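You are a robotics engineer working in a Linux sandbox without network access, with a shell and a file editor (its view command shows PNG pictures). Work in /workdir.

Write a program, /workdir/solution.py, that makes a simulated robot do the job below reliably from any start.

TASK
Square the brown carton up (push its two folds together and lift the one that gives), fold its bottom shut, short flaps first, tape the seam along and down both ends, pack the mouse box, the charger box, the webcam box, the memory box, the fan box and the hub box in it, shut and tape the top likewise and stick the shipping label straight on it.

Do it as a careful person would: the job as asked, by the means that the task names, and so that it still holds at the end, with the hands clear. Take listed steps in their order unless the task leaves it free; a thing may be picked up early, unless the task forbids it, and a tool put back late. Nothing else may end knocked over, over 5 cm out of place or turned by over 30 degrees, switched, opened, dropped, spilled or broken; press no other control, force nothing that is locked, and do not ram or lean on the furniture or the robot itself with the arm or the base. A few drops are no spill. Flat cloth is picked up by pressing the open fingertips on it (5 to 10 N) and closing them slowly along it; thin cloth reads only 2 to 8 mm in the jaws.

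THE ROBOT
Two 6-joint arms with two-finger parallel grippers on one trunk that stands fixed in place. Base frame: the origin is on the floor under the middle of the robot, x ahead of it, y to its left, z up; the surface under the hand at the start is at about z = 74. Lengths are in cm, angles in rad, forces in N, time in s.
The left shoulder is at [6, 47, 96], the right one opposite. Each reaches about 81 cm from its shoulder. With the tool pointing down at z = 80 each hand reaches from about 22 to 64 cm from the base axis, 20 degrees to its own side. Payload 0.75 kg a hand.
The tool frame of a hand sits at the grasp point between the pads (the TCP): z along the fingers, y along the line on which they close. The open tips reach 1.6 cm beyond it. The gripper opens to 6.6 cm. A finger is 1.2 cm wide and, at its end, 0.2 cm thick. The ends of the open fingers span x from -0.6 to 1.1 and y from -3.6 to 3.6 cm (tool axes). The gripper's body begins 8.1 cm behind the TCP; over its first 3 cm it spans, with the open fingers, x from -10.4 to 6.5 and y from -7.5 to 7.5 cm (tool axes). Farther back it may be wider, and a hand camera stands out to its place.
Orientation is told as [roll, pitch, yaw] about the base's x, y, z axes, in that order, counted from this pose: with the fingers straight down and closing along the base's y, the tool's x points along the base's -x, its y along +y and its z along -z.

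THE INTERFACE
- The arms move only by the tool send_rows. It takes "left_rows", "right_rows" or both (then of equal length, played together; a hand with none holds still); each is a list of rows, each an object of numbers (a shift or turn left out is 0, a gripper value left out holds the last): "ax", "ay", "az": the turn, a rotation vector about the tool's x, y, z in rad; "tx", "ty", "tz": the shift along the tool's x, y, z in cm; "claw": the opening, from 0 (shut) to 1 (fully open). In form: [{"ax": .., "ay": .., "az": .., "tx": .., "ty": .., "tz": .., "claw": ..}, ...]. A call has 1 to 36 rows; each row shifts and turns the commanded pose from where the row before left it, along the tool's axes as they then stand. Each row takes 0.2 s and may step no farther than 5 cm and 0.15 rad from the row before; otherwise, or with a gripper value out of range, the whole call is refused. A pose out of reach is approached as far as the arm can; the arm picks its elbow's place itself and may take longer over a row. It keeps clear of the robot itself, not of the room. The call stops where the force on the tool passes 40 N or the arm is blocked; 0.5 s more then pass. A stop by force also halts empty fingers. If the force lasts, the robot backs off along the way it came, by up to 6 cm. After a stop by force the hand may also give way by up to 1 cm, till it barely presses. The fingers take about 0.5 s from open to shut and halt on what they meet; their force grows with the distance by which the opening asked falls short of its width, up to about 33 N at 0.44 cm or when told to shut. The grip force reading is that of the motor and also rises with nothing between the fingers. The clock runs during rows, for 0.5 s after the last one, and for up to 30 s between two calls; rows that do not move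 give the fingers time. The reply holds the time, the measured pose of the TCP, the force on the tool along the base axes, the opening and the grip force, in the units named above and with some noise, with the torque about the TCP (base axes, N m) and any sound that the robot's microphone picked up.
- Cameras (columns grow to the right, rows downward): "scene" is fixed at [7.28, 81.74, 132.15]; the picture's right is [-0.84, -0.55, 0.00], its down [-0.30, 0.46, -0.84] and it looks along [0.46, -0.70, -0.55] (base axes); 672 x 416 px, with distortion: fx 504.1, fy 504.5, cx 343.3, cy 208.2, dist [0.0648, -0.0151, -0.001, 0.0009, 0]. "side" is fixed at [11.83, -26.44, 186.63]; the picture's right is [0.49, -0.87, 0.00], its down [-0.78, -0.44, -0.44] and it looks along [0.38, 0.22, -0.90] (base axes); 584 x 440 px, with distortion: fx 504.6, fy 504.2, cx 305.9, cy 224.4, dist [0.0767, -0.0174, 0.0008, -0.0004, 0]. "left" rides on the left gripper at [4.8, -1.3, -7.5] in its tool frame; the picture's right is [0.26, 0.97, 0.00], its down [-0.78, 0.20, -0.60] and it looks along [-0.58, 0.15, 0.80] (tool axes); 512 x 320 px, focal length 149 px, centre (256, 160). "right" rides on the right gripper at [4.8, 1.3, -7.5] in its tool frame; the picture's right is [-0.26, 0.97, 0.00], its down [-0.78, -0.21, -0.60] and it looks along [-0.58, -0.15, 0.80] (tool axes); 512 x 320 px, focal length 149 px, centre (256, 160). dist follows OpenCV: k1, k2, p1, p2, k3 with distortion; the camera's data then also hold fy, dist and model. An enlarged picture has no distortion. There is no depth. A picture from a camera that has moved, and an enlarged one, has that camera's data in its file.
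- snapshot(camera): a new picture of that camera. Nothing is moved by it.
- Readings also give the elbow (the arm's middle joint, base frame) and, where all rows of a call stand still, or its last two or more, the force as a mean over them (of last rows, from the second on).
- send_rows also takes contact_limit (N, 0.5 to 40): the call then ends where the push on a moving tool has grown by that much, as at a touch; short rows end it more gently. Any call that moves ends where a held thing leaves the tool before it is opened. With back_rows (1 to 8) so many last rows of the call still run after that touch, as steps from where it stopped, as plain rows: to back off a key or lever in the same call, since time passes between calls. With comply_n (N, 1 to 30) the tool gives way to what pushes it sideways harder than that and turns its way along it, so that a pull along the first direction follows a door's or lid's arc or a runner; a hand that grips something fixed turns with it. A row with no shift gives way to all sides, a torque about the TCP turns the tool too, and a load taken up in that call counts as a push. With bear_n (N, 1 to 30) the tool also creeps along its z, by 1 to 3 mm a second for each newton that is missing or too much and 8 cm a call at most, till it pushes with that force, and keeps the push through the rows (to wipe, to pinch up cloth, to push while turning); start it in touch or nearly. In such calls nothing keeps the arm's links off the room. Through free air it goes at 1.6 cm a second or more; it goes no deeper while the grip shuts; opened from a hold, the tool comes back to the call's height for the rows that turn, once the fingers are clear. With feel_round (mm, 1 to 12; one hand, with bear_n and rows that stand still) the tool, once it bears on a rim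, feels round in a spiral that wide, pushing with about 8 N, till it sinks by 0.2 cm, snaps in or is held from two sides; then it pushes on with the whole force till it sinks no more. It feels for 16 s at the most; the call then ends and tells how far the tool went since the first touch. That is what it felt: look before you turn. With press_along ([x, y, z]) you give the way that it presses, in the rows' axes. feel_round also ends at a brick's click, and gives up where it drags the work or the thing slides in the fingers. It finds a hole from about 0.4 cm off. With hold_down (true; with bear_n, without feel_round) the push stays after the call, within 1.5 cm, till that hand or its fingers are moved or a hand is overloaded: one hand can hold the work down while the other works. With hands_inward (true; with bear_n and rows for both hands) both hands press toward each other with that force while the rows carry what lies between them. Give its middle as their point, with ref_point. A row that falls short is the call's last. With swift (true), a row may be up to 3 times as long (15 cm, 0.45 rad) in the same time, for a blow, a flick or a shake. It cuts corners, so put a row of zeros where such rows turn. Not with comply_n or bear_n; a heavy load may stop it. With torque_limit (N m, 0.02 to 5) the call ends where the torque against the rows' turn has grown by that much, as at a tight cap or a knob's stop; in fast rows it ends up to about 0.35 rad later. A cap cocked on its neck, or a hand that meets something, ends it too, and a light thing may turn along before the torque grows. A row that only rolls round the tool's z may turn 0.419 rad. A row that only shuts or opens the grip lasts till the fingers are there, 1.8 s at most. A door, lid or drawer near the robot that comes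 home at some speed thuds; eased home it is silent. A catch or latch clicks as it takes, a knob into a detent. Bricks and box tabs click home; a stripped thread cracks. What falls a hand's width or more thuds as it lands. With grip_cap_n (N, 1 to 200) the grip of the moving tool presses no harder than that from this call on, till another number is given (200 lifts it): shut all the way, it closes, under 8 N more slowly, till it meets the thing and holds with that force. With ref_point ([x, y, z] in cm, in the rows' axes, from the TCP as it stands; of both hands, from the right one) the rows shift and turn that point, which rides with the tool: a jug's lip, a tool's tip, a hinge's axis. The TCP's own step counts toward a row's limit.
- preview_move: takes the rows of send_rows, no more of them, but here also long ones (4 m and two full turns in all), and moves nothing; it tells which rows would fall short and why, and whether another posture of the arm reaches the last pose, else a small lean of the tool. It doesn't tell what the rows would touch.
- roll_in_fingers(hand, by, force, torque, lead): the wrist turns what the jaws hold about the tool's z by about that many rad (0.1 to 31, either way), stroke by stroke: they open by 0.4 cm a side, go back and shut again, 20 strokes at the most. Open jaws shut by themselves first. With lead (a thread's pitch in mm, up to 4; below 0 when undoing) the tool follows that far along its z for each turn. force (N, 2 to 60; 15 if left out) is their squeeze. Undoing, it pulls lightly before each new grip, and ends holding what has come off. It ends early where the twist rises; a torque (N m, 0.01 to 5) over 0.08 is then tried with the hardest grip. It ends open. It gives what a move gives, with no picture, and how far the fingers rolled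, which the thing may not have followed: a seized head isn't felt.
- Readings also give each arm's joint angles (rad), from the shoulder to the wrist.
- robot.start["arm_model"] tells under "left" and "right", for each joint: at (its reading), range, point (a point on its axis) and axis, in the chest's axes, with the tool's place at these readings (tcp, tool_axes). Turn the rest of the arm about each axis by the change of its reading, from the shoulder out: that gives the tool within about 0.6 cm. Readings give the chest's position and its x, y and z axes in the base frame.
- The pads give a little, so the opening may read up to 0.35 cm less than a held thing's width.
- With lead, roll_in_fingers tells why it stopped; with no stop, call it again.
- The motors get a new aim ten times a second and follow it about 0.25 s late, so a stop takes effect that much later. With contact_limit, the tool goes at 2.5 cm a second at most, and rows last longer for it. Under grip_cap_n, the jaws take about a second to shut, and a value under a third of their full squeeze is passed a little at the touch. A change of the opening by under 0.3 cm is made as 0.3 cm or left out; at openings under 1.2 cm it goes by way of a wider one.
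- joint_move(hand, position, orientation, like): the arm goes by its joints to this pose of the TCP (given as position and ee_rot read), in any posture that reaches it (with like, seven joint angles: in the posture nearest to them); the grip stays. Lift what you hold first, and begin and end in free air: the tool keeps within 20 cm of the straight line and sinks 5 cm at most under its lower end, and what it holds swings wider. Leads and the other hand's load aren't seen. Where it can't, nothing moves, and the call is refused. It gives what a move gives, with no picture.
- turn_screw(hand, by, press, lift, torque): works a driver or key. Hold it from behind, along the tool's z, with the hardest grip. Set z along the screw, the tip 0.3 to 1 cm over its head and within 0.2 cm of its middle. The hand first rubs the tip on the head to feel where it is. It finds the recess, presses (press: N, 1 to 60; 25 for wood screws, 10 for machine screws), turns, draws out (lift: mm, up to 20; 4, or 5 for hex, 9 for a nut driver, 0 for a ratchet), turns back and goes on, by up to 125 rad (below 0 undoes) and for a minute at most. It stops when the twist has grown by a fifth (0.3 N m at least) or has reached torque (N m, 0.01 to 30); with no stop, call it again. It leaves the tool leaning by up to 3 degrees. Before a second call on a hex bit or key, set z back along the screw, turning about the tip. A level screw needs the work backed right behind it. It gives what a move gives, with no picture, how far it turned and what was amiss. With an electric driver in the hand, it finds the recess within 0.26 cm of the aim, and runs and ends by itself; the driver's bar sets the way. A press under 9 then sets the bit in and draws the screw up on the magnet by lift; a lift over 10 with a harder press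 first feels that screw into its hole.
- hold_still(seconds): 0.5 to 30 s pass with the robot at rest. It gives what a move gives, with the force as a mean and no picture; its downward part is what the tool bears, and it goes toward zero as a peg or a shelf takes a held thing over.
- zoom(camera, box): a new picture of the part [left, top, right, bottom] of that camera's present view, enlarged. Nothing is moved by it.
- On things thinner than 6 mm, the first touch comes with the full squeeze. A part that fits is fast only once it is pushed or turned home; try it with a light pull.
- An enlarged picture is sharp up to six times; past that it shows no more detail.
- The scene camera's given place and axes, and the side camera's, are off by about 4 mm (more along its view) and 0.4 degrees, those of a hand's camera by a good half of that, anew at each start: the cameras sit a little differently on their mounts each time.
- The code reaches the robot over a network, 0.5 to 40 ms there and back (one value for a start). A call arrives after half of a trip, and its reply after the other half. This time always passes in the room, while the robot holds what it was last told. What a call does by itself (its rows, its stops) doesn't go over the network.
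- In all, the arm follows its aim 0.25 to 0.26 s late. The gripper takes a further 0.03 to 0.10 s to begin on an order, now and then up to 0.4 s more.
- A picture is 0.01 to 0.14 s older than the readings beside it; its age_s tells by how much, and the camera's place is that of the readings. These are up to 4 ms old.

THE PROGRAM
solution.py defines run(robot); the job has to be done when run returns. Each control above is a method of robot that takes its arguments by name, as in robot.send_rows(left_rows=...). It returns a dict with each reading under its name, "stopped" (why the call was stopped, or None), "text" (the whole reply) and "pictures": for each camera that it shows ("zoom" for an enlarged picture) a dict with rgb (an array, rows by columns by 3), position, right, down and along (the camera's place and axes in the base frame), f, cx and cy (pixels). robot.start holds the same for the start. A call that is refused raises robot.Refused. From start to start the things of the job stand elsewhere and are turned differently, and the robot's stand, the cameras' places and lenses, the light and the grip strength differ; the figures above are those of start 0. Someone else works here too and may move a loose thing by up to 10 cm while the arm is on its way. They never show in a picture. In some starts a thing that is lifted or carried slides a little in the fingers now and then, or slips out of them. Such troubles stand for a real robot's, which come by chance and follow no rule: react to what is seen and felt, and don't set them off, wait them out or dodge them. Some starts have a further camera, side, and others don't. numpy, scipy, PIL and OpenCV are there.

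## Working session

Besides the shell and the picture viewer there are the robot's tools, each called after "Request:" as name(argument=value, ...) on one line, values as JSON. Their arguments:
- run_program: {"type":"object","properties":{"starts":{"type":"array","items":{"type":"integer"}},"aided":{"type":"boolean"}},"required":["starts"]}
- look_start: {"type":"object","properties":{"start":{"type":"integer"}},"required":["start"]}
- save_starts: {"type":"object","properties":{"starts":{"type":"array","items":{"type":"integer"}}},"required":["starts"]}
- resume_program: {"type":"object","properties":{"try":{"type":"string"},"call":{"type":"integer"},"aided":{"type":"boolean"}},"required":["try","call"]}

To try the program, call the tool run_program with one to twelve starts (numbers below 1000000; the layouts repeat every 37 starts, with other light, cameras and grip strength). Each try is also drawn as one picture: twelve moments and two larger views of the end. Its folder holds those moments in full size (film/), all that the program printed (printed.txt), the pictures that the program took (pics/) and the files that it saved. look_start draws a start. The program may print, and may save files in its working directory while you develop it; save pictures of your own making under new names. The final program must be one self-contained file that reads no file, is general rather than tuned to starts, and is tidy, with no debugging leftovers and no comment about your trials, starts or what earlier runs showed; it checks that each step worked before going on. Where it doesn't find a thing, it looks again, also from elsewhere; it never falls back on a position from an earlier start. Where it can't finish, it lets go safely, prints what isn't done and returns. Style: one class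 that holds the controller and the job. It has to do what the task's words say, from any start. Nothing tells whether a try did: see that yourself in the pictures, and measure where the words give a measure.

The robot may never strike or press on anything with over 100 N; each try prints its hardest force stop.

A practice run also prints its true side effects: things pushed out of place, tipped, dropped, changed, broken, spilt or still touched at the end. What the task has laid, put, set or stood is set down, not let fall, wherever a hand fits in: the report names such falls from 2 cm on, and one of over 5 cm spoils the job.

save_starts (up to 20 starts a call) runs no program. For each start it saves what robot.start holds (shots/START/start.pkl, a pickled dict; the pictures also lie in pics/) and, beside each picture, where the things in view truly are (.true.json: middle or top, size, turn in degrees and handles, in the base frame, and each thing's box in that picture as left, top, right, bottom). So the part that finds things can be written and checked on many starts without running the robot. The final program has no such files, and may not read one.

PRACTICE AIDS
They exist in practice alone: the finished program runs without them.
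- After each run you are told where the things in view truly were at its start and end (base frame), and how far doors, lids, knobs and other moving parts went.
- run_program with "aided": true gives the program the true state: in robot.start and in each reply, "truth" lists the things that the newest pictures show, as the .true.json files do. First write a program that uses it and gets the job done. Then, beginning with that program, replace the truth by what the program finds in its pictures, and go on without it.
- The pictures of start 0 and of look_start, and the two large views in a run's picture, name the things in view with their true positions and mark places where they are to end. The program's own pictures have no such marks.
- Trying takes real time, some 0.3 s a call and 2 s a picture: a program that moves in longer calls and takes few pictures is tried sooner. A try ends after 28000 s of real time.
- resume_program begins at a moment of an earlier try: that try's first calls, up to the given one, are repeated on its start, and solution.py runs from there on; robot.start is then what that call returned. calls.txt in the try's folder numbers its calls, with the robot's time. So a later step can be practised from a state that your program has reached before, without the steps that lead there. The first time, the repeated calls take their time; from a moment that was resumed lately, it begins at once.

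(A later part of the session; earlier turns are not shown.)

```bash
cd /workdir && cat p/e_arms.py; cat tail.py 2>/dev/null | head -150
```

```text
# ---------------------------------------------------------------- the robot at work

TABLE_TOP = np.array([block((10, -90, 70), (110, 90, TABLE))])
BACKDROP = np.array([block((72, -90, TABLE), (110, 90, 130))])
CARRYING_HEIGHT = 93.
RETRIES = 5


def finger_points(opening):
    return np.array([(x * (.6 + .29 * back), side * (opening / 2 + outer * (.25 + .27 * back)), TIP - back)
                     for back in (0, 1.2, 2.5, 4, 5.5, 7.1) for x in (-1, 0, 1) for side in (-1, 1)
                     for outer in (0, 1)])


BODY_POINTS = lattice(HAND_BODY, 3.8)


def hand_points(pose, opening):
    return pose[0] + np.vstack([finger_points(opening), BODY_POINTS]) @ pose[1].T


def gap_between(points, solids):
    return distances(points, solids).min(initial=99)


def steps_needed(start, end, speed):
    turned = norm(turn_of(end[1] @ start[1].T))
    return int(max(norm(end[0] - start[0]) / (.2 * speed), turned / min(.12, .012 * speed))) + 1


def straight(start, end, count):
    """Poses in even steps after the start, up to the end."""
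    spin = turn_of(end[1] @ start[1].T)
    return [(start[0] + share * (end[0] - start[0]), turn(share * spin) @ start[1])
            for share in np.arange(1, count + 1) / count]


def filled(poses):
    return poses[:1] + [pose for start, end in zip(poses, poses[1:])
                        for pose in straight(start, end, steps_needed(start, end, 15))]


def apart(first, second):
    """How far two poses differ; a tenth of a radian counts as a centimetre."""
    return max(norm(first[0] - second[0]), 10 * norm(turn_of(first[1] @ second[1].T)))


def lifted(pose, height):
    return at_height(pose[0], height), pose[1]


class Packer:
    """Keeps what is known of the arms, the cameras and the things, and does the job step by step."""

    def __init__(self, robot):
        self.robot, self.reading, self.cameras = robot, robot.start, robot.start['pictures']
        self.error = {camera: np.zeros(len(NO_ERROR) if camera in HANDS else 6) for camera in self.cameras}
        self.mount = {camera: view_of(camera, picture, None, None).told for camera, picture in self.cameras.items()}
        self.arm = {hand: SimpleNamespace(held=None, grasp=None, load=0., way=np.zeros(6)) for hand in HANDS}
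        for hand in HANDS:
            self.mount[hand] = compose(inverse(forward(hand, self.joints(hand))[0]), self.mount[hand])
            self.take_over(hand)
        self.things, self.wood, self.tape_on_seam = {}, dict.fromkeys(self.cameras, 255 * WOOD), False
        self.wood_end = self.carton_home = self.gun_home = None
        self.taken_from = self.handle_width = self.label_swing = None
        self.flat_place = self.stand_place = self.tape_place = self.packing_place = None

    # ------------------------------------------------------------ moving

    def joints(self, hand):
        return np.delete(self.reading[hand + '_joint angles'], 2) * MIRROR[hand]

    def width(self, hand):
        return self.reading[hand + '_width']

    def tool(self, hand, joints):
        return forward(hand, joints, self.error[hand])[0]

    def at(self, hand):
        return self.tool(hand, self.joints(hand))

    def aim(self, hand):
        return self.tool(hand, self.arm[hand].wish)

    def lag(self, hand):
        """How far the tool is kept from its aim."""
        return self.at(hand)[0] - self.aim(hand)[0]

    def take_over(self, hand):
        """Goes on from where the arm is."""
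        arm = self.arm[hand]
        arm.wish, arm.bias, arm.synced = self.joints(hand), np.zeros(6), False
        arm.command = forward(hand, arm.wish)[0]

    def heed(self, reading):
        """Takes in the reply to a move."""
        self.reading = reading
        for hand, arm in self.arm.items():
            if arm.held:
                self.things[arm.held].pose = compose(self.at(hand), arm.grasp)
        if reading['stopped'] or 'out of reach' in reading['text']:
            for hand in HANDS:
                self.take_over(hand)
            raise RuntimeError(f"the arm stopped short ({reading['stopped'] or 'out of reach'})")

    def sync(self, hand):
        """In free air, brings the arm by its joints to the commanded pose that is kept here."""
        arm = self.arm[hand]
        (place, axes), arm.synced = arm.command, False
        with contextlib.suppress(self.robot.Refused):
            self.heed(self.robot.joint_move(hand=hand, position=place.tolist(),
                                            like=np.insert(arm.wish * MIRROR[hand], 2, 0).tolist(),
                                            orientation=Rotation.from_matrix(axes @ DOWNWARD).as_euler('xyz').tolist()))
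            arm.synced = True

    def row(self, hand, joints):
        """The row that brings the arm to these joint angles, for all its sag and friction."""
        arm = self.arm[hand]
        sag, friction = sag_and_friction(hand, joints, arm.load)
        arm.way = np.clip(arm.way + 4 * (joints - arm.wish) / friction, -1, 1)
        arm.bias, arm.wish = arm.bias * np.exp(-1.5 * np.abs(joints - arm.wish).max()), joints
        shift, axes = compose(inverse(arm.command), forward(hand, joints - sag + arm.way * friction + arm.bias)[0])
        spin = turn_of(axes)
        share = 1 / max(1, norm(shift) / 4.95, norm(spin) / .148)
        arm.command = compose(arm.command, (share * shift, turn(share * spin)))
        return dict(zip(('tx', 'ty', 'tz', 'ax', 'ay', 'az'), (share * np.r_[shift, spin]).tolist()))

    def play(self, paths, opening=None):
        """Sends the arms along equally long lists of joint angles."""
        for start in range(0, max(map(len, paths.values())), 36):
            rows = {hand + '_rows': [self.row(hand, joints) for joints in path[start:start + 36]]
                    for hand, path in paths.items()}
            for hand_rows in rows.values() if opening is not None else ():
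                hand_rows[0]['claw'] = float(np.clip(opening / FULL_OPENING, 0, 1))
            self.heed(self.robot.send_rows(**rows))

    def wait(self, seconds):
        self.reading = self.robot.hold_still(seconds=seconds)

    def grip(self, hand, opening):
        self.play({hand: [self.arm[hand].wish] * 4}, opening)

    def hold(self, hand, name, load=0.):
        arm = self.arm[hand]
        arm.held, arm.grasp, arm.load = name, compose(inverse(self.at(hand)), self.things[name].pose), load

    def release(self, hand, opening):
        self.arm[hand].held, self.arm[hand].load = None, 0.
        self.grip(hand, opening)

    def holding(self, hand, pose):
        """The tool pose that gives the held thing this pose."""
        return compose(pose, inverse(self.arm[hand].grasp))

    def settle(self, *hands, within=.2):
        """In free air, trims the command till the tools are at their aims."""
        for _ in range(3):
            astray = [hand for hand in hands if norm(self.lag(hand)) > within
                      or norm(turn_of(self.at(hand)[1].T @ self.aim(hand)[1])) > .015]
            if not astray:
                return
            for hand in astray:
                if norm(self.lag(hand)) > 1.5:
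                    raise RuntimeError(f'the {hand} hand is held up')
                arm = self.arm[hand]
                miss = arm.wish - self.joints(hand)
                miss *= np.abs(miss) > .0012
                way = np.where(miss, np.sign(miss), arm.way)
                caution = .3 * (way - arm.way) * sag_and_friction(hand, arm.wish, arm.load)[1]
                arm.bias, arm.way = arm.bias + miss.clip(-.03, .03) - caution, way
            self.play({hand: [self.arm[hand].wish] * 2 for hand in astray})

    def track(self, hand, poses, joints):
        """The joint angles for a run of close poses; None if the arm cannot follow it."""
        path = [joints]
        for pose in poses:
            path.append(backward(hand, pose, self.error[hand], path[-1]))
            if path[-1] is None or np.abs(path[-1] - path[-2]).max() > .9:
                return None
        return path[1:]

    def posture(self, hand, poses):
        """Joint angles at the first pose from which the arm can go through them all; None if there are none."""
        first = backward(hand, poses[0], self.error[hand], margin=-9)
        if first is None:
            return None
        flipped = np.r_[first[:3], wrap(first[3] + np.pi), -first[4], wrap(first[5] + np.pi)]
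        run = filled(poses)
        paths = filter(None, (self.track(hand, run, joints) for joints in (first, flipped)))
        return max(paths, key=lambda path: min(.09, np.min([path - LOWEST, HIGHEST - path])), default=[None])[0]

    def leeway(self, hand, poses):
        """The least bend of the wrist, and the least room of a joint from its stops, on the way through the poses.

        Both are far below zero if the arm cannot go there.
        """
        joints = self.posture(hand, poses)
        if joints is None:
            return -9, -9
        path = np.array(self.track(hand, filled(poses), joints))
        return np.abs(path[:, 4]).min(), np.min([path - LOWEST, HIGHEST - path])

    def move(self, goals, speed=15., frame=(np.zeros(3), np.eye(3))):
        """Takes the tools through their lists of poses, in straight lines and in step."""
        runs = {hand: [self.aim(hand)] for hand in goals}
        for poses in zip(*goals.values()):
            ends = dict(zip(goals, (compose(frame, pose) for pose in poses)))
            count = max(steps_needed(runs[hand][-1], ends[hand], speed) for hand in goals)
            for hand in goals:
                runs[hand] += straight(runs[hand][-1], ends[hand], count)
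        paths = {hand: self.track(hand, run[1:], self.arm[hand].wish) for hand, run in runs.items()}
        if None in paths.values():
            raise RuntimeError('a pose is out of reach')
        self.play(paths)

    def lower(self, hand, goal):
        """Whether the tool gets down to the goal; it goes in short steps, and no farther once it is held up."""
        for pose in straight(self.aim(hand), goal, int(norm(goal[0] - self.aim(hand)[0]) / 1.3) + 1):
            self.move({hand: [pose]}, 6)
            if self.lag(hand)[2] > 1.2:
                return False
        return True

    def solids(self, *without):
        return np.vstack([NOTHING] + [solids_of(item) for name, item in self.things.items() if name not in without])

    def arm_solids(self, hand):
        return arm_solids(hand, self.joints(hand), self.error[hand], self.width(hand))

    def obstacles(self, hand):
        other = RIGHT if hand == LEFT else LEFT
        return np.vstack([TABLE_TOP, BACKDROP, PLATFORM, self.arm_solids(other), self.solids(self.arm[hand].held)])

    def joint_line(self, hand, start, end):
        """Joint angles in even steps that fit in rows."""
        count = int(np.abs(end - start).max() / .125) + 1
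        while True:
            path = list(np.linspace(start, end, count + 1))
            poses = [self.tool(hand, joints) for joints in path]
            worst = max(max(norm(a[0] - b[0]) / 4.2, norm(turn_of(a[1].T @ b[1])) / .125)
                        for a, b in zip(poses, poses[1:]))
            if worst <= 1:
                return path[1:]
            count = int(count * worst) + 1

    def route(self, hand, goal):
        """Joint angles that lead to the goal, clear of all that is known."""
        arm, obstacles = self.arm[hand], self.obstacles(hand)
        carried = [lattice(placed(shape(self.things[arm.held].kind, ())[0], arm.grasp), 3)] if arm.held else []
        local = np.vstack([finger_points(self.width(hand)), BODY_POINTS] + carried)

        def gaps(joints):
            (place, axes), elbow, wrist, _ = forward(hand, joints, self.error[hand])
            return np.minimum(distances(place + local @ axes.T, obstacles).min(1),
                              distances(np.linspace(elbow, wrist, 7), obstacles).min(1) - 5)

        def above(joints):
            pose = self.tool(hand, joints)
            inward = unit(at_height(SHOULDER[hand] - pose[0], 0))
            ways = 6 * UP, 14 * UP + 4 * inward, 24 * UP + 10 * inward, 8 * UP - 8 * pose[1][:, 2], 10 * UP - 3 * inward
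            found = (backward(hand, shifted(pose, way), self.error[hand], joints) for way in ways)
            return [()] + [(tuple(joints),) for joints in found if joints is not None]

        @functools.lru_cache(None)
        def leg(start, end, margin):
            path = self.joint_line(hand, vec(*start), vec(*end))
            return path if all((gaps(joints) >= np.minimum(margin, least)).all() for joints in path) else None

        least = np.minimum(gaps(arm.wish), gaps(goal)) - .3
        middle, dice = (arm.wish + goal) / 2, np.random.default_rng(0)
        scattered = middle - vec(0, .4, 0, 0, 0, 0) + dice.normal(0, .4, (12, 6))
        vias = [PARK * MIRROR[hand], *scattered.clip(LOWEST + .1, HIGHEST - .1)]
        routes = [(tuple(arm.wish), *out, *via, *back, tuple(goal)) for out, via, back in
                  itertools.product(above(arm.wish), [()] + [(tuple(via),) for via in vias], above(goal))]
        routes.sort(key=lambda stops: norm(np.diff(stops, axis=0) * (2, 2, 2, 1, 1, .5)).sum())
        for margin, stops in itertools.product((3, 1.3, .2), routes):
            if all(leg(*ends, margin) for ends in zip(stops, stops[1:])):
                return [joints for ends in zip(stops, stops[1:]) for joints in leg(*ends, margin)]
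        raise RuntimeError('the arm finds no free way')

    def pass_straight_wrist(self, hand, path):
        """Rows steer the wrist badly while it is straight, so the arm goes by its joints there if it can."""
        before = copy.copy(self.arm[hand])
        for joints in path:
            self.row(hand, joints)
        self.sync(hand)
        if not self.arm[hand].synced:
            self.arm[hand] = before
            self.play({hand: path})
            if np.abs(self.joints(hand) - path[-1]).max() > .5:
                self.take_over(hand)
                raise RuntimeError('the arm does not get past its straight wrist')

    def travel(self, hand, goal, opening=None):
        if np.abs(goal - self.arm[hand].wish).max() > 1e-3 or opening is not None:
            path = self.route(hand, goal) + [goal]
            for bent, part in itertools.groupby(path, lambda joints: joints is goal or abs(joints[4]) > .25):
                if bent:
                    self.play({hand: list(part)}, opening)
                else:
                    self.pass_straight_wrist(hand, list(part))
        if not self.arm[hand].synced:
            self.sync(hand)

    def approach(self, hand, poses, frame=(np.zeros(3), np.eye(3)), opening=None):
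        """Travels to the first pose, in a posture from which the others can be followed."""
        goal = self.posture(hand, [compose(frame, pose) for pose in poses])
        if goal is None:
            raise RuntimeError('a pose is out of reach')
        self.travel(hand, goal, opening)

    def park(self, *hands):
        for hand in hands:
            self.travel(hand, PARK * MIRROR[hand])



# ======================= DEV TAIL
import pickle, sys, time, traceback, re, os
np.set_printoptions(precision=2, suppress=True, linewidth=190)
LOG = open('log.txt', 'w', buffering=1)
JL = open('joints.txt', 'w', buffering=1)
def log(*a): print(*a, file=LOG)
def caller():
    f = sys._getframe(2); out = []
    while f and len(out) < 3:
        n = f.f_code.co_name
        if n not in ('move', 'play', 'find', 'spot', 'move_gun', 'wrapped', 'run', 'work', '<lambda>', 'call', 'attempt'): out.append('%s:%d' % (n, f.f_lineno))
        if n == 'wrapped': break
        f = f.f_back
    return ' '.join(out)
class Proxy:
    def __init__(s, r): s.r = r; s.n = 0; s.start = r.start; s.Refused = r.Refused; s.T = {}; s.t = 0; s.fresh = {}
    def __getattr__(s, k):
        def call(**kw):
            try: out = getattr(s.r, k)(**kw)
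            except s.Refused as e: log('  REFUSED', k, str(e)[:200]); raise
            s.n += 1; s.t = out.get('t', s.t)
            for t in out.get('truth') or []: s.T[t['name']] = t; s.fresh[t['name']] = s.n
            for l in out['text'].split('\n'):
                if 'heard' in l or 'out of reach' in l: log('   ', s.n, l[:160])
            if out.get('stopped'): log('  STOPPED', s.n, out['stopped'])
            return out
        return call
def truth_of(P, name, item):
    T = P.robot.T; ok = lambda n: n in T and P.robot.fresh[n] > P.robot.n - 6
    def d(c, yaw, per):
        return 'err %s %.1f' % (item.pose[0] - c, np.degrees(wrap(heading(item.pose[1][:, 0]) - np.radians(yaw), per)))
    if name in BOXES and ok(name + ' box'):
        t = T[name + ' box']; return d(t['centre'], t['yaw'], SQUARE) + ' tilt %s' % t.get('tilt')
    if name == 'gun' and ok('red tape gun'): t = T['red tape gun']; return d(t['centre'], t['yaw'], 2 * np.pi) + ' tilt %s' % t.get('tilt')
    if name in ('feeder', 'label') and ok('shipping label'): t = T['shipping label']; return d(t['centre'], t['yaw'], SQUARE)
    if name == 'carton':
        s = ''
        if ok('brown carton'):
            t = T['brown carton']; s = 'T %s %s' % (t['centre'], t['yaw'])
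            if item.kind == 'lying': s = d(t['centre'], t['yaw'], SQUARE)
            else:
                c = [compose(item.pose, (k * HALF_WIDTH * mix(ACROSS, AHEAD, item.angles[0]) + k * .15 * ACROSS, np.eye(3)))[0] for k in (1, -1)]
                c = min(c, key=lambda c: norm(c - t['centre'])); s = 'err %s %.1f' % (c - t['centre'], np.degrees(wrap(heading(item.pose[1][:, 0]) - np.radians(t['yaw']), SQUARE)))
        return s + ' ' + ' '.join('%s%s=%.0f' % (n.split()[2][0] + n.split()[2][1], n.split()[3][0], t['now']) for n, t in sorted(T.items()) if 'now' in t and 'carton' in n and ok(n))
    return ''
def overlay(views, items, name):
    ims = []
    for v in views[:8]:
        im = v.rgb[..., ::-1].copy()
        for it in items:
            e = world_edges(it); m = edge_marks(v, e, solids_of(it), .5)
            for a, b in project(v, e[m.index]) if m else (): cv2.line(im, tuple((a * 16).astype(int).tolist()), tuple(((a + .6 * (b - a)) * 16).astype(int).tolist()), (255, 0, 255), 1, cv2.LINE_AA, 4)
        ims.append(cv2.resize(im, (int(330 * im.shape[1] / im.shape[0]), 330), interpolation=cv2.INTER_AREA))
    if ims: cv2.imwrite(name + '.jpg', np.hstack(ims))
def show(item): return '%s %s yaw %.1f%s' % (item.kind, item.pose[0], np.degrees(heading(item.pose[1][:, 0])), ' %s' % np.degrees(item.angles).round() if len(item.angles) else '')
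def keep(views):
    return [SimpleNamespace(**{**vars(v), 'shades': None, 'rgb': cv2.imencode('.jpg', v.rgb, [1, 97])[1]}) for v in views]
def bare(it): return thing(it.kind, it.pose[0], 0, it.angles, it.pose[1])
def dump(s, f): pickle.dump(({**{k: v for k, v in vars(s).items() if k not in ('robot', 'last') and not callable(v)}, 'things': {n: bare(t) for n, t in s.things.items()}}, s.robot.n), open(f, 'wb'))
class Dev(Packer):
    def spot(s, name, item, views, *a, **k):
        global best_match
        real, got = best_match, []
        def spy(*a, **k): got.append(real(*a, **k)); return got[-1]
        best_match = spy
        try: m = super().spot(name, item, views, *a, **k)
        finally: best_match = real
        g = m or got[-1]; tag = 'f%04d_%s' % (s.robot.n, name)
        if g:
            log('  ', s.robot.n, 'spot' if m else 'MISS', name, show(g), 'q%.2f c%.2f' % (g.quality, getattr(g, 'colour', 0)), 'moved %.1f' % norm(g.pose[0] - item.pose[0]), '|', truth_of(s, name, g), '|', caller())
            if len(views) < 9: overlay(views, [g], tag)
        else: log('  ', s.robot.n, 'NOTHING', name)
        if (len(views) < 9 or not m) and OPT.get('keep'): pickle.dump((name, bare(item), keep(views), a, s.solids(name), s.robot.T), open(tag + '.pkl', 'wb'))
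        return m
    def look(s, *a, **k):
        s.last = super().look(*a, **k); return s.last
    def gauge(s, hand, *a, **k):
        name = s.arm[hand].held; before = s.arm[hand].grasp; it = s.things[name]; old = thing(it.kind, it.pose[0], 0, it.angles, it.pose[1])
        out = super().gauge(hand, *a, **k); g = s.arm[hand].grasp; tag = 'f%04d_held' % s.robot.n
        log('  ', s.robot.n, 'gauge', name, 'slid', before[1].T @ (g[0] - before[0]), np.degrees(turn_of(before[1].T @ g[1])).round(1), 'w %.2f' % s.width(hand), '|', truth_of(s, name, s.things[name]), '|', caller())
        overlay(s.last, [s.things[name]], tag)
        if OPT.get('keep'): pickle.dump((name, old, keep(s.last), a, s.solids(name), s.robot.T), open(tag + '.pkl', 'wb'))
        return out
    def check_tape(s):
        views = []; look = s.look
        s.look = lambda *a, **k: (views.append(look(*a, **k)), views[-1])[1]
        def tracer(frame, ev, arg):
            if frame.f_code.co_name != 'check_tape': return None
            if ev == 'return' and 'excess' in frame.f_locals: log('   tape', frame.f_locals['excess'])
            return tracer
        sys.settrace(tracer)
        try: super().check_tape()
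        finally:
            sys.settrace(None); del s.look
            if len(views) > 1: overlay(sum(views, []), [], 'f%04d_tape' % s.robot.n)
    def play(s, paths, *a, **k):
        try: return super().play(paths, *a, **k)
        finally:
            for h in paths: a = s.arm[h]; JL.write(' '.join([str(s.robot.n), h, sys._getframe(1).f_code.co_name, str(a.load)] + ['%.5f' % x for x in np.r_[a.wish, s.joints(h), a.way, a.bias]]) + '\n')
            if OPT.get('v', 1): log('    .', s.robot.n, 't%.0f' % s.robot.t, ' '.join('%s %s lag%s F%s w%.2f%s' % (h[0], s.at(h)[0].round(1), s.lag(h).round(1), np.round(s.reading[h + '_force']), s.width(h), ' T%.2f h%.1f' % (s.reading[h + '_torque'][1], s.roller_height()) if s.arm[h].held == 'gun' else '') for h in paths), caller())
            if OPT.get('film') and s.robot.n >= OPT['film'] and sys._getframe(1).f_code.co_name != 'settle':
                n = s.robot.n; overlay(Packer.look(s, np.mean([s.at(h)[0] for h in paths], 0), OPT.get('rad', 12)), [], 'f%04d_film' % n); s.robot.n = n
            if s.robot.n >= OPT.get('stop', 1e9): raise SystemExit
    def recover(s):
        if OPT.get('tries') == 0: raise SystemExit
        s.last = None
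        log('RECOVER', s.robot.n)
        try: return super().recover()
        except Exception as e:
            dump(s, 'e%d.pkl' % s.robot.n); log('ERROR rec', s.robot.n, repr(e), ['%s:%d' % (x.name, x.lineno) for x in traceback.extract_tb(e.__traceback__)[1:] if x.name not in ('play', 'spot')]); raise
    def steps(s):
        def wrap_step(i, title, step):
            def wrapped():
                s.last = None
                if i not in s.saved: dump(s, 's%d.pkl' % i)
                s.saved.append(i)
                log('STEP', i, title, 'wood_end %s y0 %.0f' % (s.wood_end, s.flat_place[0][1]) if i == 1 else '', 'call', s.robot.n, 't %.0f' % s.robot.t, 'real %.0f' % (time.time() - T0))
                try: return step()
                except Exception as e:
                    dump(s, 'e%d.pkl' % s.robot.n); log('ERROR', i, s.robot.n, repr(e), ['%s:%d' % (x.name, x.lineno) for x in traceback.extract_tb(e.__traceback__)[1:] if x.name not in ('play', 'spot')]); raise
            return title, wrapped
        return [wrap_step(i, *st) for i, st in enumerate(super().steps())][OPT.get('from', 0):OPT.get('to', 99)]
T0 = time.time()
def run(robot):
    P = Proxy(robot)
    if 'state' in OPT:
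        p = Dev.__new__(Dev); d, P.n = pickle.load(open(OPT['state'], 'rb')); p.gun_home = p.carton_home = None; p.label_swing = d.get('swing'); vars(p).update(d); p.robot = P; p.resumed = True
    else:
        if OPT.get('noside'): P.start = {**P.start, 'pictures': {k: v for k, v in P.start['pictures'].items() if k != 'side'}}
        p = Dev(P)
    p.saved = []
    try:
        if 'pre' in OPT: exec(open('/workdir/x/%s.py' % OPT['pre']).read(), {**globals(), 's': p})
        p.work()
    except SystemExit: log('stopped as asked')
    except Exception as e: log('ABORT', traceback.format_exc()[-900:] if not isinstance(e, RuntimeError) else e)
    log('END call', P.n, 't %.0f' % P.t, 'real %.0f' % (time.time() - T0))
```

```bash
cd /workdir && grep -n -A40 "^STEP 10" runs/132_start440/log.txt | cut -c1-230 | head -70; cat p/c_see.py | sed -n 1,344p | grep -n "^def \|^[A-Z_]* =" 
```

```text
85:STEP 10 pack the memory box  call 468 t 774 real 806
86-   471 spot memory memory [50.52 53.62 75.  ] yaw 119.3 q1.00 c0.76 moved 0.2 | err [ 0.52 -0.38  0.  ] -0.7 tilt 0 | hover:1286 close_in:1294 take_box:1462
87-   477 spot memory memory [50.54 53.58 75.  ] yaw 119.3 q0.97 c0.76 moved 0.1 | err [ 0.54 -0.42  0.  ] -0.7 tilt 0 | close_in:1297 take_box:1462 pack:1565
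88-   483 spot carton crate [37.81  5.82 79.2 ] yaw -1.3 [  0.   0.   0. -88. -90.] q0.94 c0.30 moved 0.1 | err [ 0.12 -0.43  0.  ] -1.3 bab=90 bat=-88 baw=89 let=1 lew=91 rib=90 rit=0 riw=91 | pack:1571
89-   486 gauge memory slid [-0.02 -0.04 -0.49] [ 0.8  3.6 -1.1] w 4.03 | err [-0.08 -0.29 -0.12] 0.4 tilt 25 | pack:1573
90-ERROR 10 506 RuntimeError('the memory box does not lie at its place in the carton') ['pack:1589', 'check_packed:1614']
91-RECOVER 506
92-   513 spot carton crate [37.83  6.   79.2 ] yaw -1.3 [  0.   0.  -0. -88. -90.] q0.98 c0.41 moved 0.2 | err [ 0.14 -0.25  0.  ] -1.3 bat=-88 baw=89 frt=-90 let=1 rib=90 rit=0 riw=91 | recover:2237 recover:2372 <genexpr>:2256
93:STEP 10 pack the memory box  call 513 t 818 real 834
94-   516 spot memory memory [31.4   4.73 75.8 ] yaw 88.8 q1.00 c0.40 moved 0.3 | err [ 0.1  -0.27  0.1 ] -0.2 tilt 0 | hover:1286 close_in:1294 take_box:1462
95-ERROR 10 517 RuntimeError('the left hand is held up') ['pack:1561', 'move_box:1535', 'take_box:1462', 'close_in:1296', 'settle:1025']
96-RECOVER 517
97-   526 spot carton crate [35.93  5.86 79.2 ] yaw -0.3 [  0.  -1.  27. -87. -90.] q0.99 c0.42 moved 1.9 | err [ 0.09 -0.29  0.  ] -1.3 bat=-88 baw=89 frt=-89 let=-1 lew=91 rit=27 riw=91 | recover:2237 recover:2372 <genexpr>:2256
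98:STEP 10 pack the memory box  call 526 t 842 real 853
99-   529 MISS memory memory [28.86  7.44 75.8 ] yaw 91.6 q0.85 c-0.02 moved 3.7 | err [3.66 3.34 0.1 ] -0.4 tilt 0 | hover:1286 close_in:1294 take_box:1462
100-   531 MISS memory memory [25.18  4.11 75.8 ] yaw 85.2 q0.87 c0.20 moved 6.2 | err [-0.02  0.01  0.1 ] -6.8 tilt 0 | hover:1286 close_in:1294 take_box:1462
101-   571 MISS memory memory [36.   56.75 75.  ] yaw 169.6 q0.65 c0.09 moved 52.2 | err [10.8  52.65 -0.7 ] -12.4 tilt 0 | <genexpr>:1245 spot_fallen:1246 hover:1286
102-   571 MISS memory memory [25.05  3.78 75.9 ] yaw 96.3 q0.73 c0.13 moved 6.4 | err [-0.15 -0.32  0.2 ] 4.3 tilt 0 | <genexpr>:1245 spot_fallen:1246 hover:1286
103-   571 MISS memory memory [26.06  3.57 78.2 ] yaw 83.3 q0.77 c0.12 moved 5.5 | err [ 0.86 -0.53  2.5 ] -8.7 tilt 0 | <genexpr>:1245 spot_fallen:1246 hover:1286
104-   571 MISS memory memory [23.4   2.46 79.5 ] yaw -3.4 q0.71 c0.02 moved 8.3 | err [-1.8  -1.64  3.8 ] -5.4 tilt 0 | <genexpr>:1245 spot_fallen:1246 hover:1286
105-   571 MISS memory memory [26.45  3.72 76.08] yaw -92.8 q0.94 c0.13 moved 5.0 | err [ 1.25 -0.38  0.38] -4.8 tilt 0 | <genexpr>:1245 spot_fallen:1246 hover:1286
106-   571 MISS memory memory [16.42 49.96 78.72] yaw -53.1 q0.86 c0.23 moved 47.7 | err [-8.78 45.86  3.02] 34.9 tilt 0 | <genexpr>:1245 spot_fallen:1246 hover:1286
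107-   571 MISS memory memory [36.45 54.31 75.07] yaw 59.8 q1.00 c0.05 moved 49.8 | err [11.25 50.21 -0.63] -32.2 tilt 0 | <genexpr>:1245 spot_fallen:1246 hover:1286
108-   571 MISS memory memory [59.39 52.22 76.04] yaw -57.9 q0.97 c0.08 moved 55.1 | err [34.19 48.12  0.34] 30.1 tilt 0 | <genexpr>:1245 spot_fallen:1246 hover:1286
109-   571 MISS memory memory [36.03 52.56 74.96] yaw 60.2 q1.00 c0.09 moved 48.1 | err [10.83 48.46 -0.74] -31.8 tilt 0 | <genexpr>:1245 spot_fallen:1246 hover:1286
110-   571 MISS memory memory [26.43 31.64 77.13] yaw 36.8 q0.90 c0.08 moved 27.4 | err [ 1.23 27.54  1.43] 34.8 tilt 0 | <genexpr>:1245 spot_fallen:1246 hover:1286
111-ERROR 10 571 RuntimeError('the memory is not to be seen') ['pack:1561', 'move_box:1535', 'take_box:1462', 'close_in:1294', 'hover:1286', 'find:1262']
112-RECOVER 571
113-   579 spot carton crate [34.19  5.43 79.2 ] yaw 1.9 [  0.   1.  24. -86. -90.] q0.99 c0.41 moved 1.8 | err [ 0.15 -0.22  0.  ] -1.1 bat=-88 | recover:2237 recover:2372 <genexpr>:2256
114-   582 spot carton crate [34.14  5.41 79.2 ] yaw 2.2 [  0.   1.  24. -86. -90.] q0.91 c0.51 moved 0.1 | err [ 0.15 -0.24  0.  ] -0.8 bat=-88 baw=89 frt=-89 let=-1 rib=90 rit=24 riw=91 | hover:1286 fetch_carton:2218 recover:223
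115-   589 spot carton crate [37.28  6.04 79.18] yaw -0.5 [  0.   1.  25. -86. -90.] q0.86 c0.47 moved 0.2 | err [ 0.11 -0.31 -0.03] -0.5 bat=-88 baw=89 frb=90 frt=-89 let=-1 rib=90 rit=25 riw=91 | fetch_carton:2223 recover:2239 r
116:STEP 10 pack the memory box  call 590 t 986 real 968
117-   593 MISS memory memory [29.84  2.55 75.8 ] yaw 92.5 q0.75 c-0.05 moved 2.7 | err [ 3.74 -1.45  0.1 ] -0.5 tilt 0 | hover:1286 close_in:1294 take_box:1462
118-   595 MISS memory memory [25.81  3.61 75.8 ] yaw 98.0 q0.76 c0.18 moved 5.7 | err [-0.29 -0.39  0.1 ] 5.0 tilt 0 | hover:1286 close_in:1294 take_box:1462
119-   633 MISS memory memory [29.53  7.06 75.  ] yaw -6.5 q0.89 c0.02 moved 3.0 | err [ 3.43  3.06 -0.7 ] -9.5 tilt 0 | <genexpr>:1245 spot_fallen:1246 hover:1286
120-   633 spot memory memory [36.61 55.8  75.9 ] yaw 61.9 q0.96 c0.06 moved 51.3 | err [10.51 51.8   0.2 ] -31.1 tilt 0 | <genexpr>:1245 spot_fallen:1246 hover:1286
121-   633 MISS memory memory [28.51 34.48 78.2 ] yaw 11.5 q0.64 c0.06 moved 29.9 | err [ 2.41 30.48  2.5 ] 8.5 tilt 0 | <genexpr>:1245 spot_fallen:1246 hover:1286
122-   633 MISS memory memory [23.98 12.2  79.5 ] yaw 177.2 q0.73 c0.00 moved 10.5 | err [-2.12  8.2   3.8 ] -5.8 tilt 0 | <genexpr>:1245 spot_fallen:1246 hover:1286
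123-   633 MISS memory memory [28.46  5.94 76.09] yaw 49.7 q1.00 c0.06 moved 3.2 | err [2.36 1.94 0.39] -43.3 tilt 0 | <genexpr>:1245 spot_fallen:1246 hover:1286
124-   633 MISS memory memory [26.85  0.73 77.9 ] yaw -116.2 q0.95 c0.04 moved 6.1 | err [ 0.75 -3.27  2.2 ] -29.2 tilt 0 | <genexpr>:1245 spot_fallen:1246 hover:1286
125-   633 MISS memory memory [36.42 55.3  75.11] yaw 58.2 q0.96 c0.07 moved 50.8 | err [10.32 51.3  -0.59] -34.8 tilt 0 | <genexpr>:1245 spot_fallen:1246 hover:1286
126-   633 MISS memory memory [27.17  3.8  79.26] yaw 82.6 q0.93 c0.06 moved 5.0 | err [ 1.07 -0.2   3.56] -10.4 tilt 0 | <genexpr>:1245 spot_fallen:1246 hover:1286
127-   633 MISS memory memory [36.27 53.24 75.69] yaw 61.3 q0.96 c0.08 moved 48.8 | err [10.17 49.24 -0.01] -31.7 tilt 0 | <genexpr>:1245 spot_fallen:1246 hover:1286
128-   633 MISS memory memory [37.72 55.91 75.32] yaw -98.5 q0.80 c0.08 moved 51.6 | err [11.62 51.91 -0.38] -11.5 tilt 0 | <genexpr>:1245 spot_fallen:1246 hover:1286
129-ERROR 10 633 RuntimeError('the memory is not to be seen') ['pack:1561', 'move_box:1535', 'take_box:1462', 'close_in:1294', 'hover:1286', 'find:1262']
130-RECOVER 633
131-   641 spot carton crate [34.98  5.53 79.18] yaw 3.0 [  0.   1.  24. -87. -90.] q0.99 c0.36 moved 2.4 | err [ 0.11 -0.21 -0.03] -1.0 bat=-88 | recover:2237 recover:2372 <genexpr>:2256
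132-   644 spot carton crate [34.91  5.51 79.18] yaw 3.4 [  0.   1.  24. -87. -90.] q0.88 c0.45 moved 0.1 | err [ 0.1  -0.23 -0.03] -0.6 bat=-88 baw=89 frt=-89 let=-1 rib=90 rit=24 riw=91 | hover:1286 fetch_carton:2218 recover:223
133-   651 spot carton crate [36.96  5.96 79.11] yaw 0.1 [  0.   1.  25. -87. -90.] q0.85 c0.46 moved 0.1 | err [ 0.08 -0.29 -0.09] -0.9 bat=-88 baw=89 frb=90 frt=-89 let=-1 rib=90 rit=26 riw=91 | fetch_carton:2223 recover:2239 re
134:STEP 10 pack the memory box  call 652 t 1124 real 1081
135-   655 MISS memory memory [29.64  3.91 75.8 ] yaw 92.8 q0.77 c0.00 moved 1.9 | err [ 3.64 -0.09  0.1 ] -0.2 tilt 0 | hover:1286 close_in:1294 take_box:1462
136-   657 MISS memory memory [25.73  3.6  75.8 ] yaw 97.6 q0.75 c0.23 moved 5.8 | err [-0.27 -0.4   0.1 ] 4.6 tilt 0 | hover:1286 close_in:1294 take_box:1462
137-   697 MISS memory memory [26.5  31.82 75.  ] yaw 90.6 q0.75 c0.05 moved 27.5 | err [ 0.5  27.82 -0.7 ] -2.4 tilt 0 | <genexpr>:1245 spot_fallen:1246 hover:1286
138-   697 MISS memory memory [25.07 32.44 75.9 ] yaw 117.9 q0.62 c0.15 moved 28.4 | err [-0.93 28.44  0.2 ] 24.9 tilt 0 | <genexpr>:1245 spot_fallen:1246 hover:1286
139-   697 MISS memory memory [16.28 30.23 78.2 ] yaw 90.0 q0.55 c0.20 moved 29.6 | err [-9.72 26.23  2.5 ] -3.0 tilt 0 | <genexpr>:1245 spot_fallen:1246 hover:1286
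140-   697 MISS memory memory [23.95 12.18 79.5 ] yaw -3.2 q0.69 c0.04 moved 10.5 | err [-2.05  8.18  3.8 ] -6.2 tilt 0 | <genexpr>:1245 spot_fallen:1246 hover:1286
141-   697 MISS memory memory [35.64 53.32 74.97] yaw 29.0 q0.96 c0.03 moved 48.8 | err [ 9.64 49.32 -0.73] 26.0 tilt 0 | <genexpr>:1245 spot_fallen:1246 hover:1286
142-   697 MISS memory memory [17.56 47.58 77.99] yaw 2.9 q0.95 c0.25 moved 45.0 | err [-8.44 43.58  2.29] -0.1 tilt 0 | <genexpr>:1245 spot_fallen:1246 hover:1286
143-   697 MISS memory memory [28.11 32.35 76.64] yaw 20.7 q0.93 c0.01 moved 27.8 | err [ 2.11 28.35  0.94] 17.7 tilt 0 | <genexpr>:1245 spot_fallen:1246 hover:1286
144-   697 MISS memory memory [35.89 55.25 76.56] yaw 95.4 q0.86 c0.05 moved 50.7 | err [ 9.89 51.25  0.86] 2.4 tilt 0 | <genexpr>:1245 spot_fallen:1246 hover:1286
145-   697 MISS memory memory [36.39 53.25 74.79] yaw 60.3 q1.00 c0.09 moved 48.8 | err [10.39 49.25 -0.91] -32.7 tilt 0 | <genexpr>:1245 spot_fallen:1246 hover:1286
146-   697 MISS memory memory [27.28 32.85 76.14] yaw 97.5 q1.00 c0.06 moved 28.4 | err [ 1.28 28.85  0.44] 4.5 tilt 0 | <genexpr>:1245 spot_fallen:1246 hover:1286
147-ERROR 10 697 RuntimeError('the memory is not to be seen') ['pack:1561', 'move_box:1535', 'take_box:1462', 'close_in:1294', 'hover:1286', 'find:1262']
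148-RECOVER 697
149-   705 spot carton crate [34.77  5.68 79.1 ] yaw 2.1 [  0.   2.  24. -88. -90.] q0.96 c0.35 moved 2.2 | err [-0.02 -0.07 -0.09] -1.9 bat=-88 | recover:2237 recover:2372 <genexpr>:2256
150-   708 spot carton crate [34.76  5.5  79.13] yaw 3.2 [  0.   2.  24. -88. -90.] q0.87 c0.44 moved 0.2 | err [ 0.12 -0.24 -0.07] -0.8 bat=-88 baw=89 frt=-89 let=-1 rib=90 rit=24 riw=91 | hover:1286 fetch_carton:2218 recover:223
151-   715 spot carton crate [37.04  5.86 79.14] yaw -0.2 [  0.   2.  26. -88. -90.] q0.84 c0.44 moved 0.1 | err [ 0.12 -0.29 -0.05] -1.2 bab=90 bat=-88 baw=89 frb=90 frt=-89 let=-1 rib=90 rit=26 riw=91 | fetch_carton:2223 recover
152:STEP 10 pack the memory box  call 716 t 1268 real 1189
153-   719 MISS memory memory [29.83  2.75 75.8 ] yaw 93.1 q0.75 c0.00 moved 2.5 | err [ 3.73 -1.15  0.1 ] 0.1 tilt 0 | hover:1286 close_in:1294 take_box:1462
154-   721 MISS memory memory [25.85  2.09 75.8 ] yaw 84.9 q0.85 c0.12 moved 6.1 | err [-0.25 -1.81  0.1 ] -8.1 tilt 0 | hover:1286 close_in:1294 take_box:1462
3:def view_of(camera, picture, joints, hidden):
11:def camera_pose(view, error):
19:def project(view, points):
24:def within(view, pixels):
28:def in_sight(view, points, solids=NOTHING):
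32:def sample(image, pixels, outside=0):
38:def shadow(view, solids):
49:def between(values, low, high, soft):
54:WOOD = vec(.5, .41, .325)
55:ANY_HUE = -99, 299
56:COLOURS = {'hub': [(ANY_HUE, (-1, .5), (-1, .21)), (ANY_HUE, (-1, .17), (0, .45))],
62:COLOUR_OF = {'charger': 'white', 'feeder': 'white', 'label': 'white', 'lying': 'card', 'tube': 'card', 'crate': 'card'}
65:def table_colours(view, solids):
71:def wood_in(view, solids, usual):
76:def balanced(view):
83:def likeness(channels, colour):
88:def evidence(view, item, others):
102:def grid(middle, half_x, half_y, step):
107:def spots(item, views, images, half_x, half_y):
122:def search(item, views, images, radius, turns):
145:def world_edges(item):
149:def edge_marks(view, ends, solids, reach):
177:def edge_shifts(marks, ends):
181:def fit(item, views, others, freedom, reaches=(1., .5)):
213:ON_TABLE = vec(2, 2, 0, 0, 0, .3)
214:ALL_ROUND = np.radians(np.arange(-180, 180, 12))
215:HALF_ROUND = np.radians(np.arange(-90, 90, 12))
218:def polished(match, views, others, freedom):
233:def best_match(item, views, others, freedom, half=None):
263:CALIBRATION_POSTURES = np.array([PARK, (-.18, .11, 2.12, 1.65, 1.09, 1.41), (1.04, .9, .57, -.32, 2.02, .35),
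266:ARM_SPREAD = np.r_[np.radians([1, 1, 1, 4, 3, 4]), .5, .5, .2, np.radians([.4] * 3), [.2] * 3, np.radians([.23] * 3)]
267:MOUNT_SPREAD = np.r_[[.4] * 3, np.radians([.4] * 3)]
268:SLOPE = mix(UP, AHEAD, np.radians(30))
269:FEATURE_PLANES = ((vec(70, 35, TABLE) + 36 * SLOPE, -SLOPE, (70, 38), 9), (vec(75, 60, 76), -AHEAD, (120, 55), 7))
272:def features(view, corner, down, size, scale):
290:def matched_rays(views):
305:def ray_misses(views, rays):
314:def adjust(views, errors, rays, widths, fitted=()):
```

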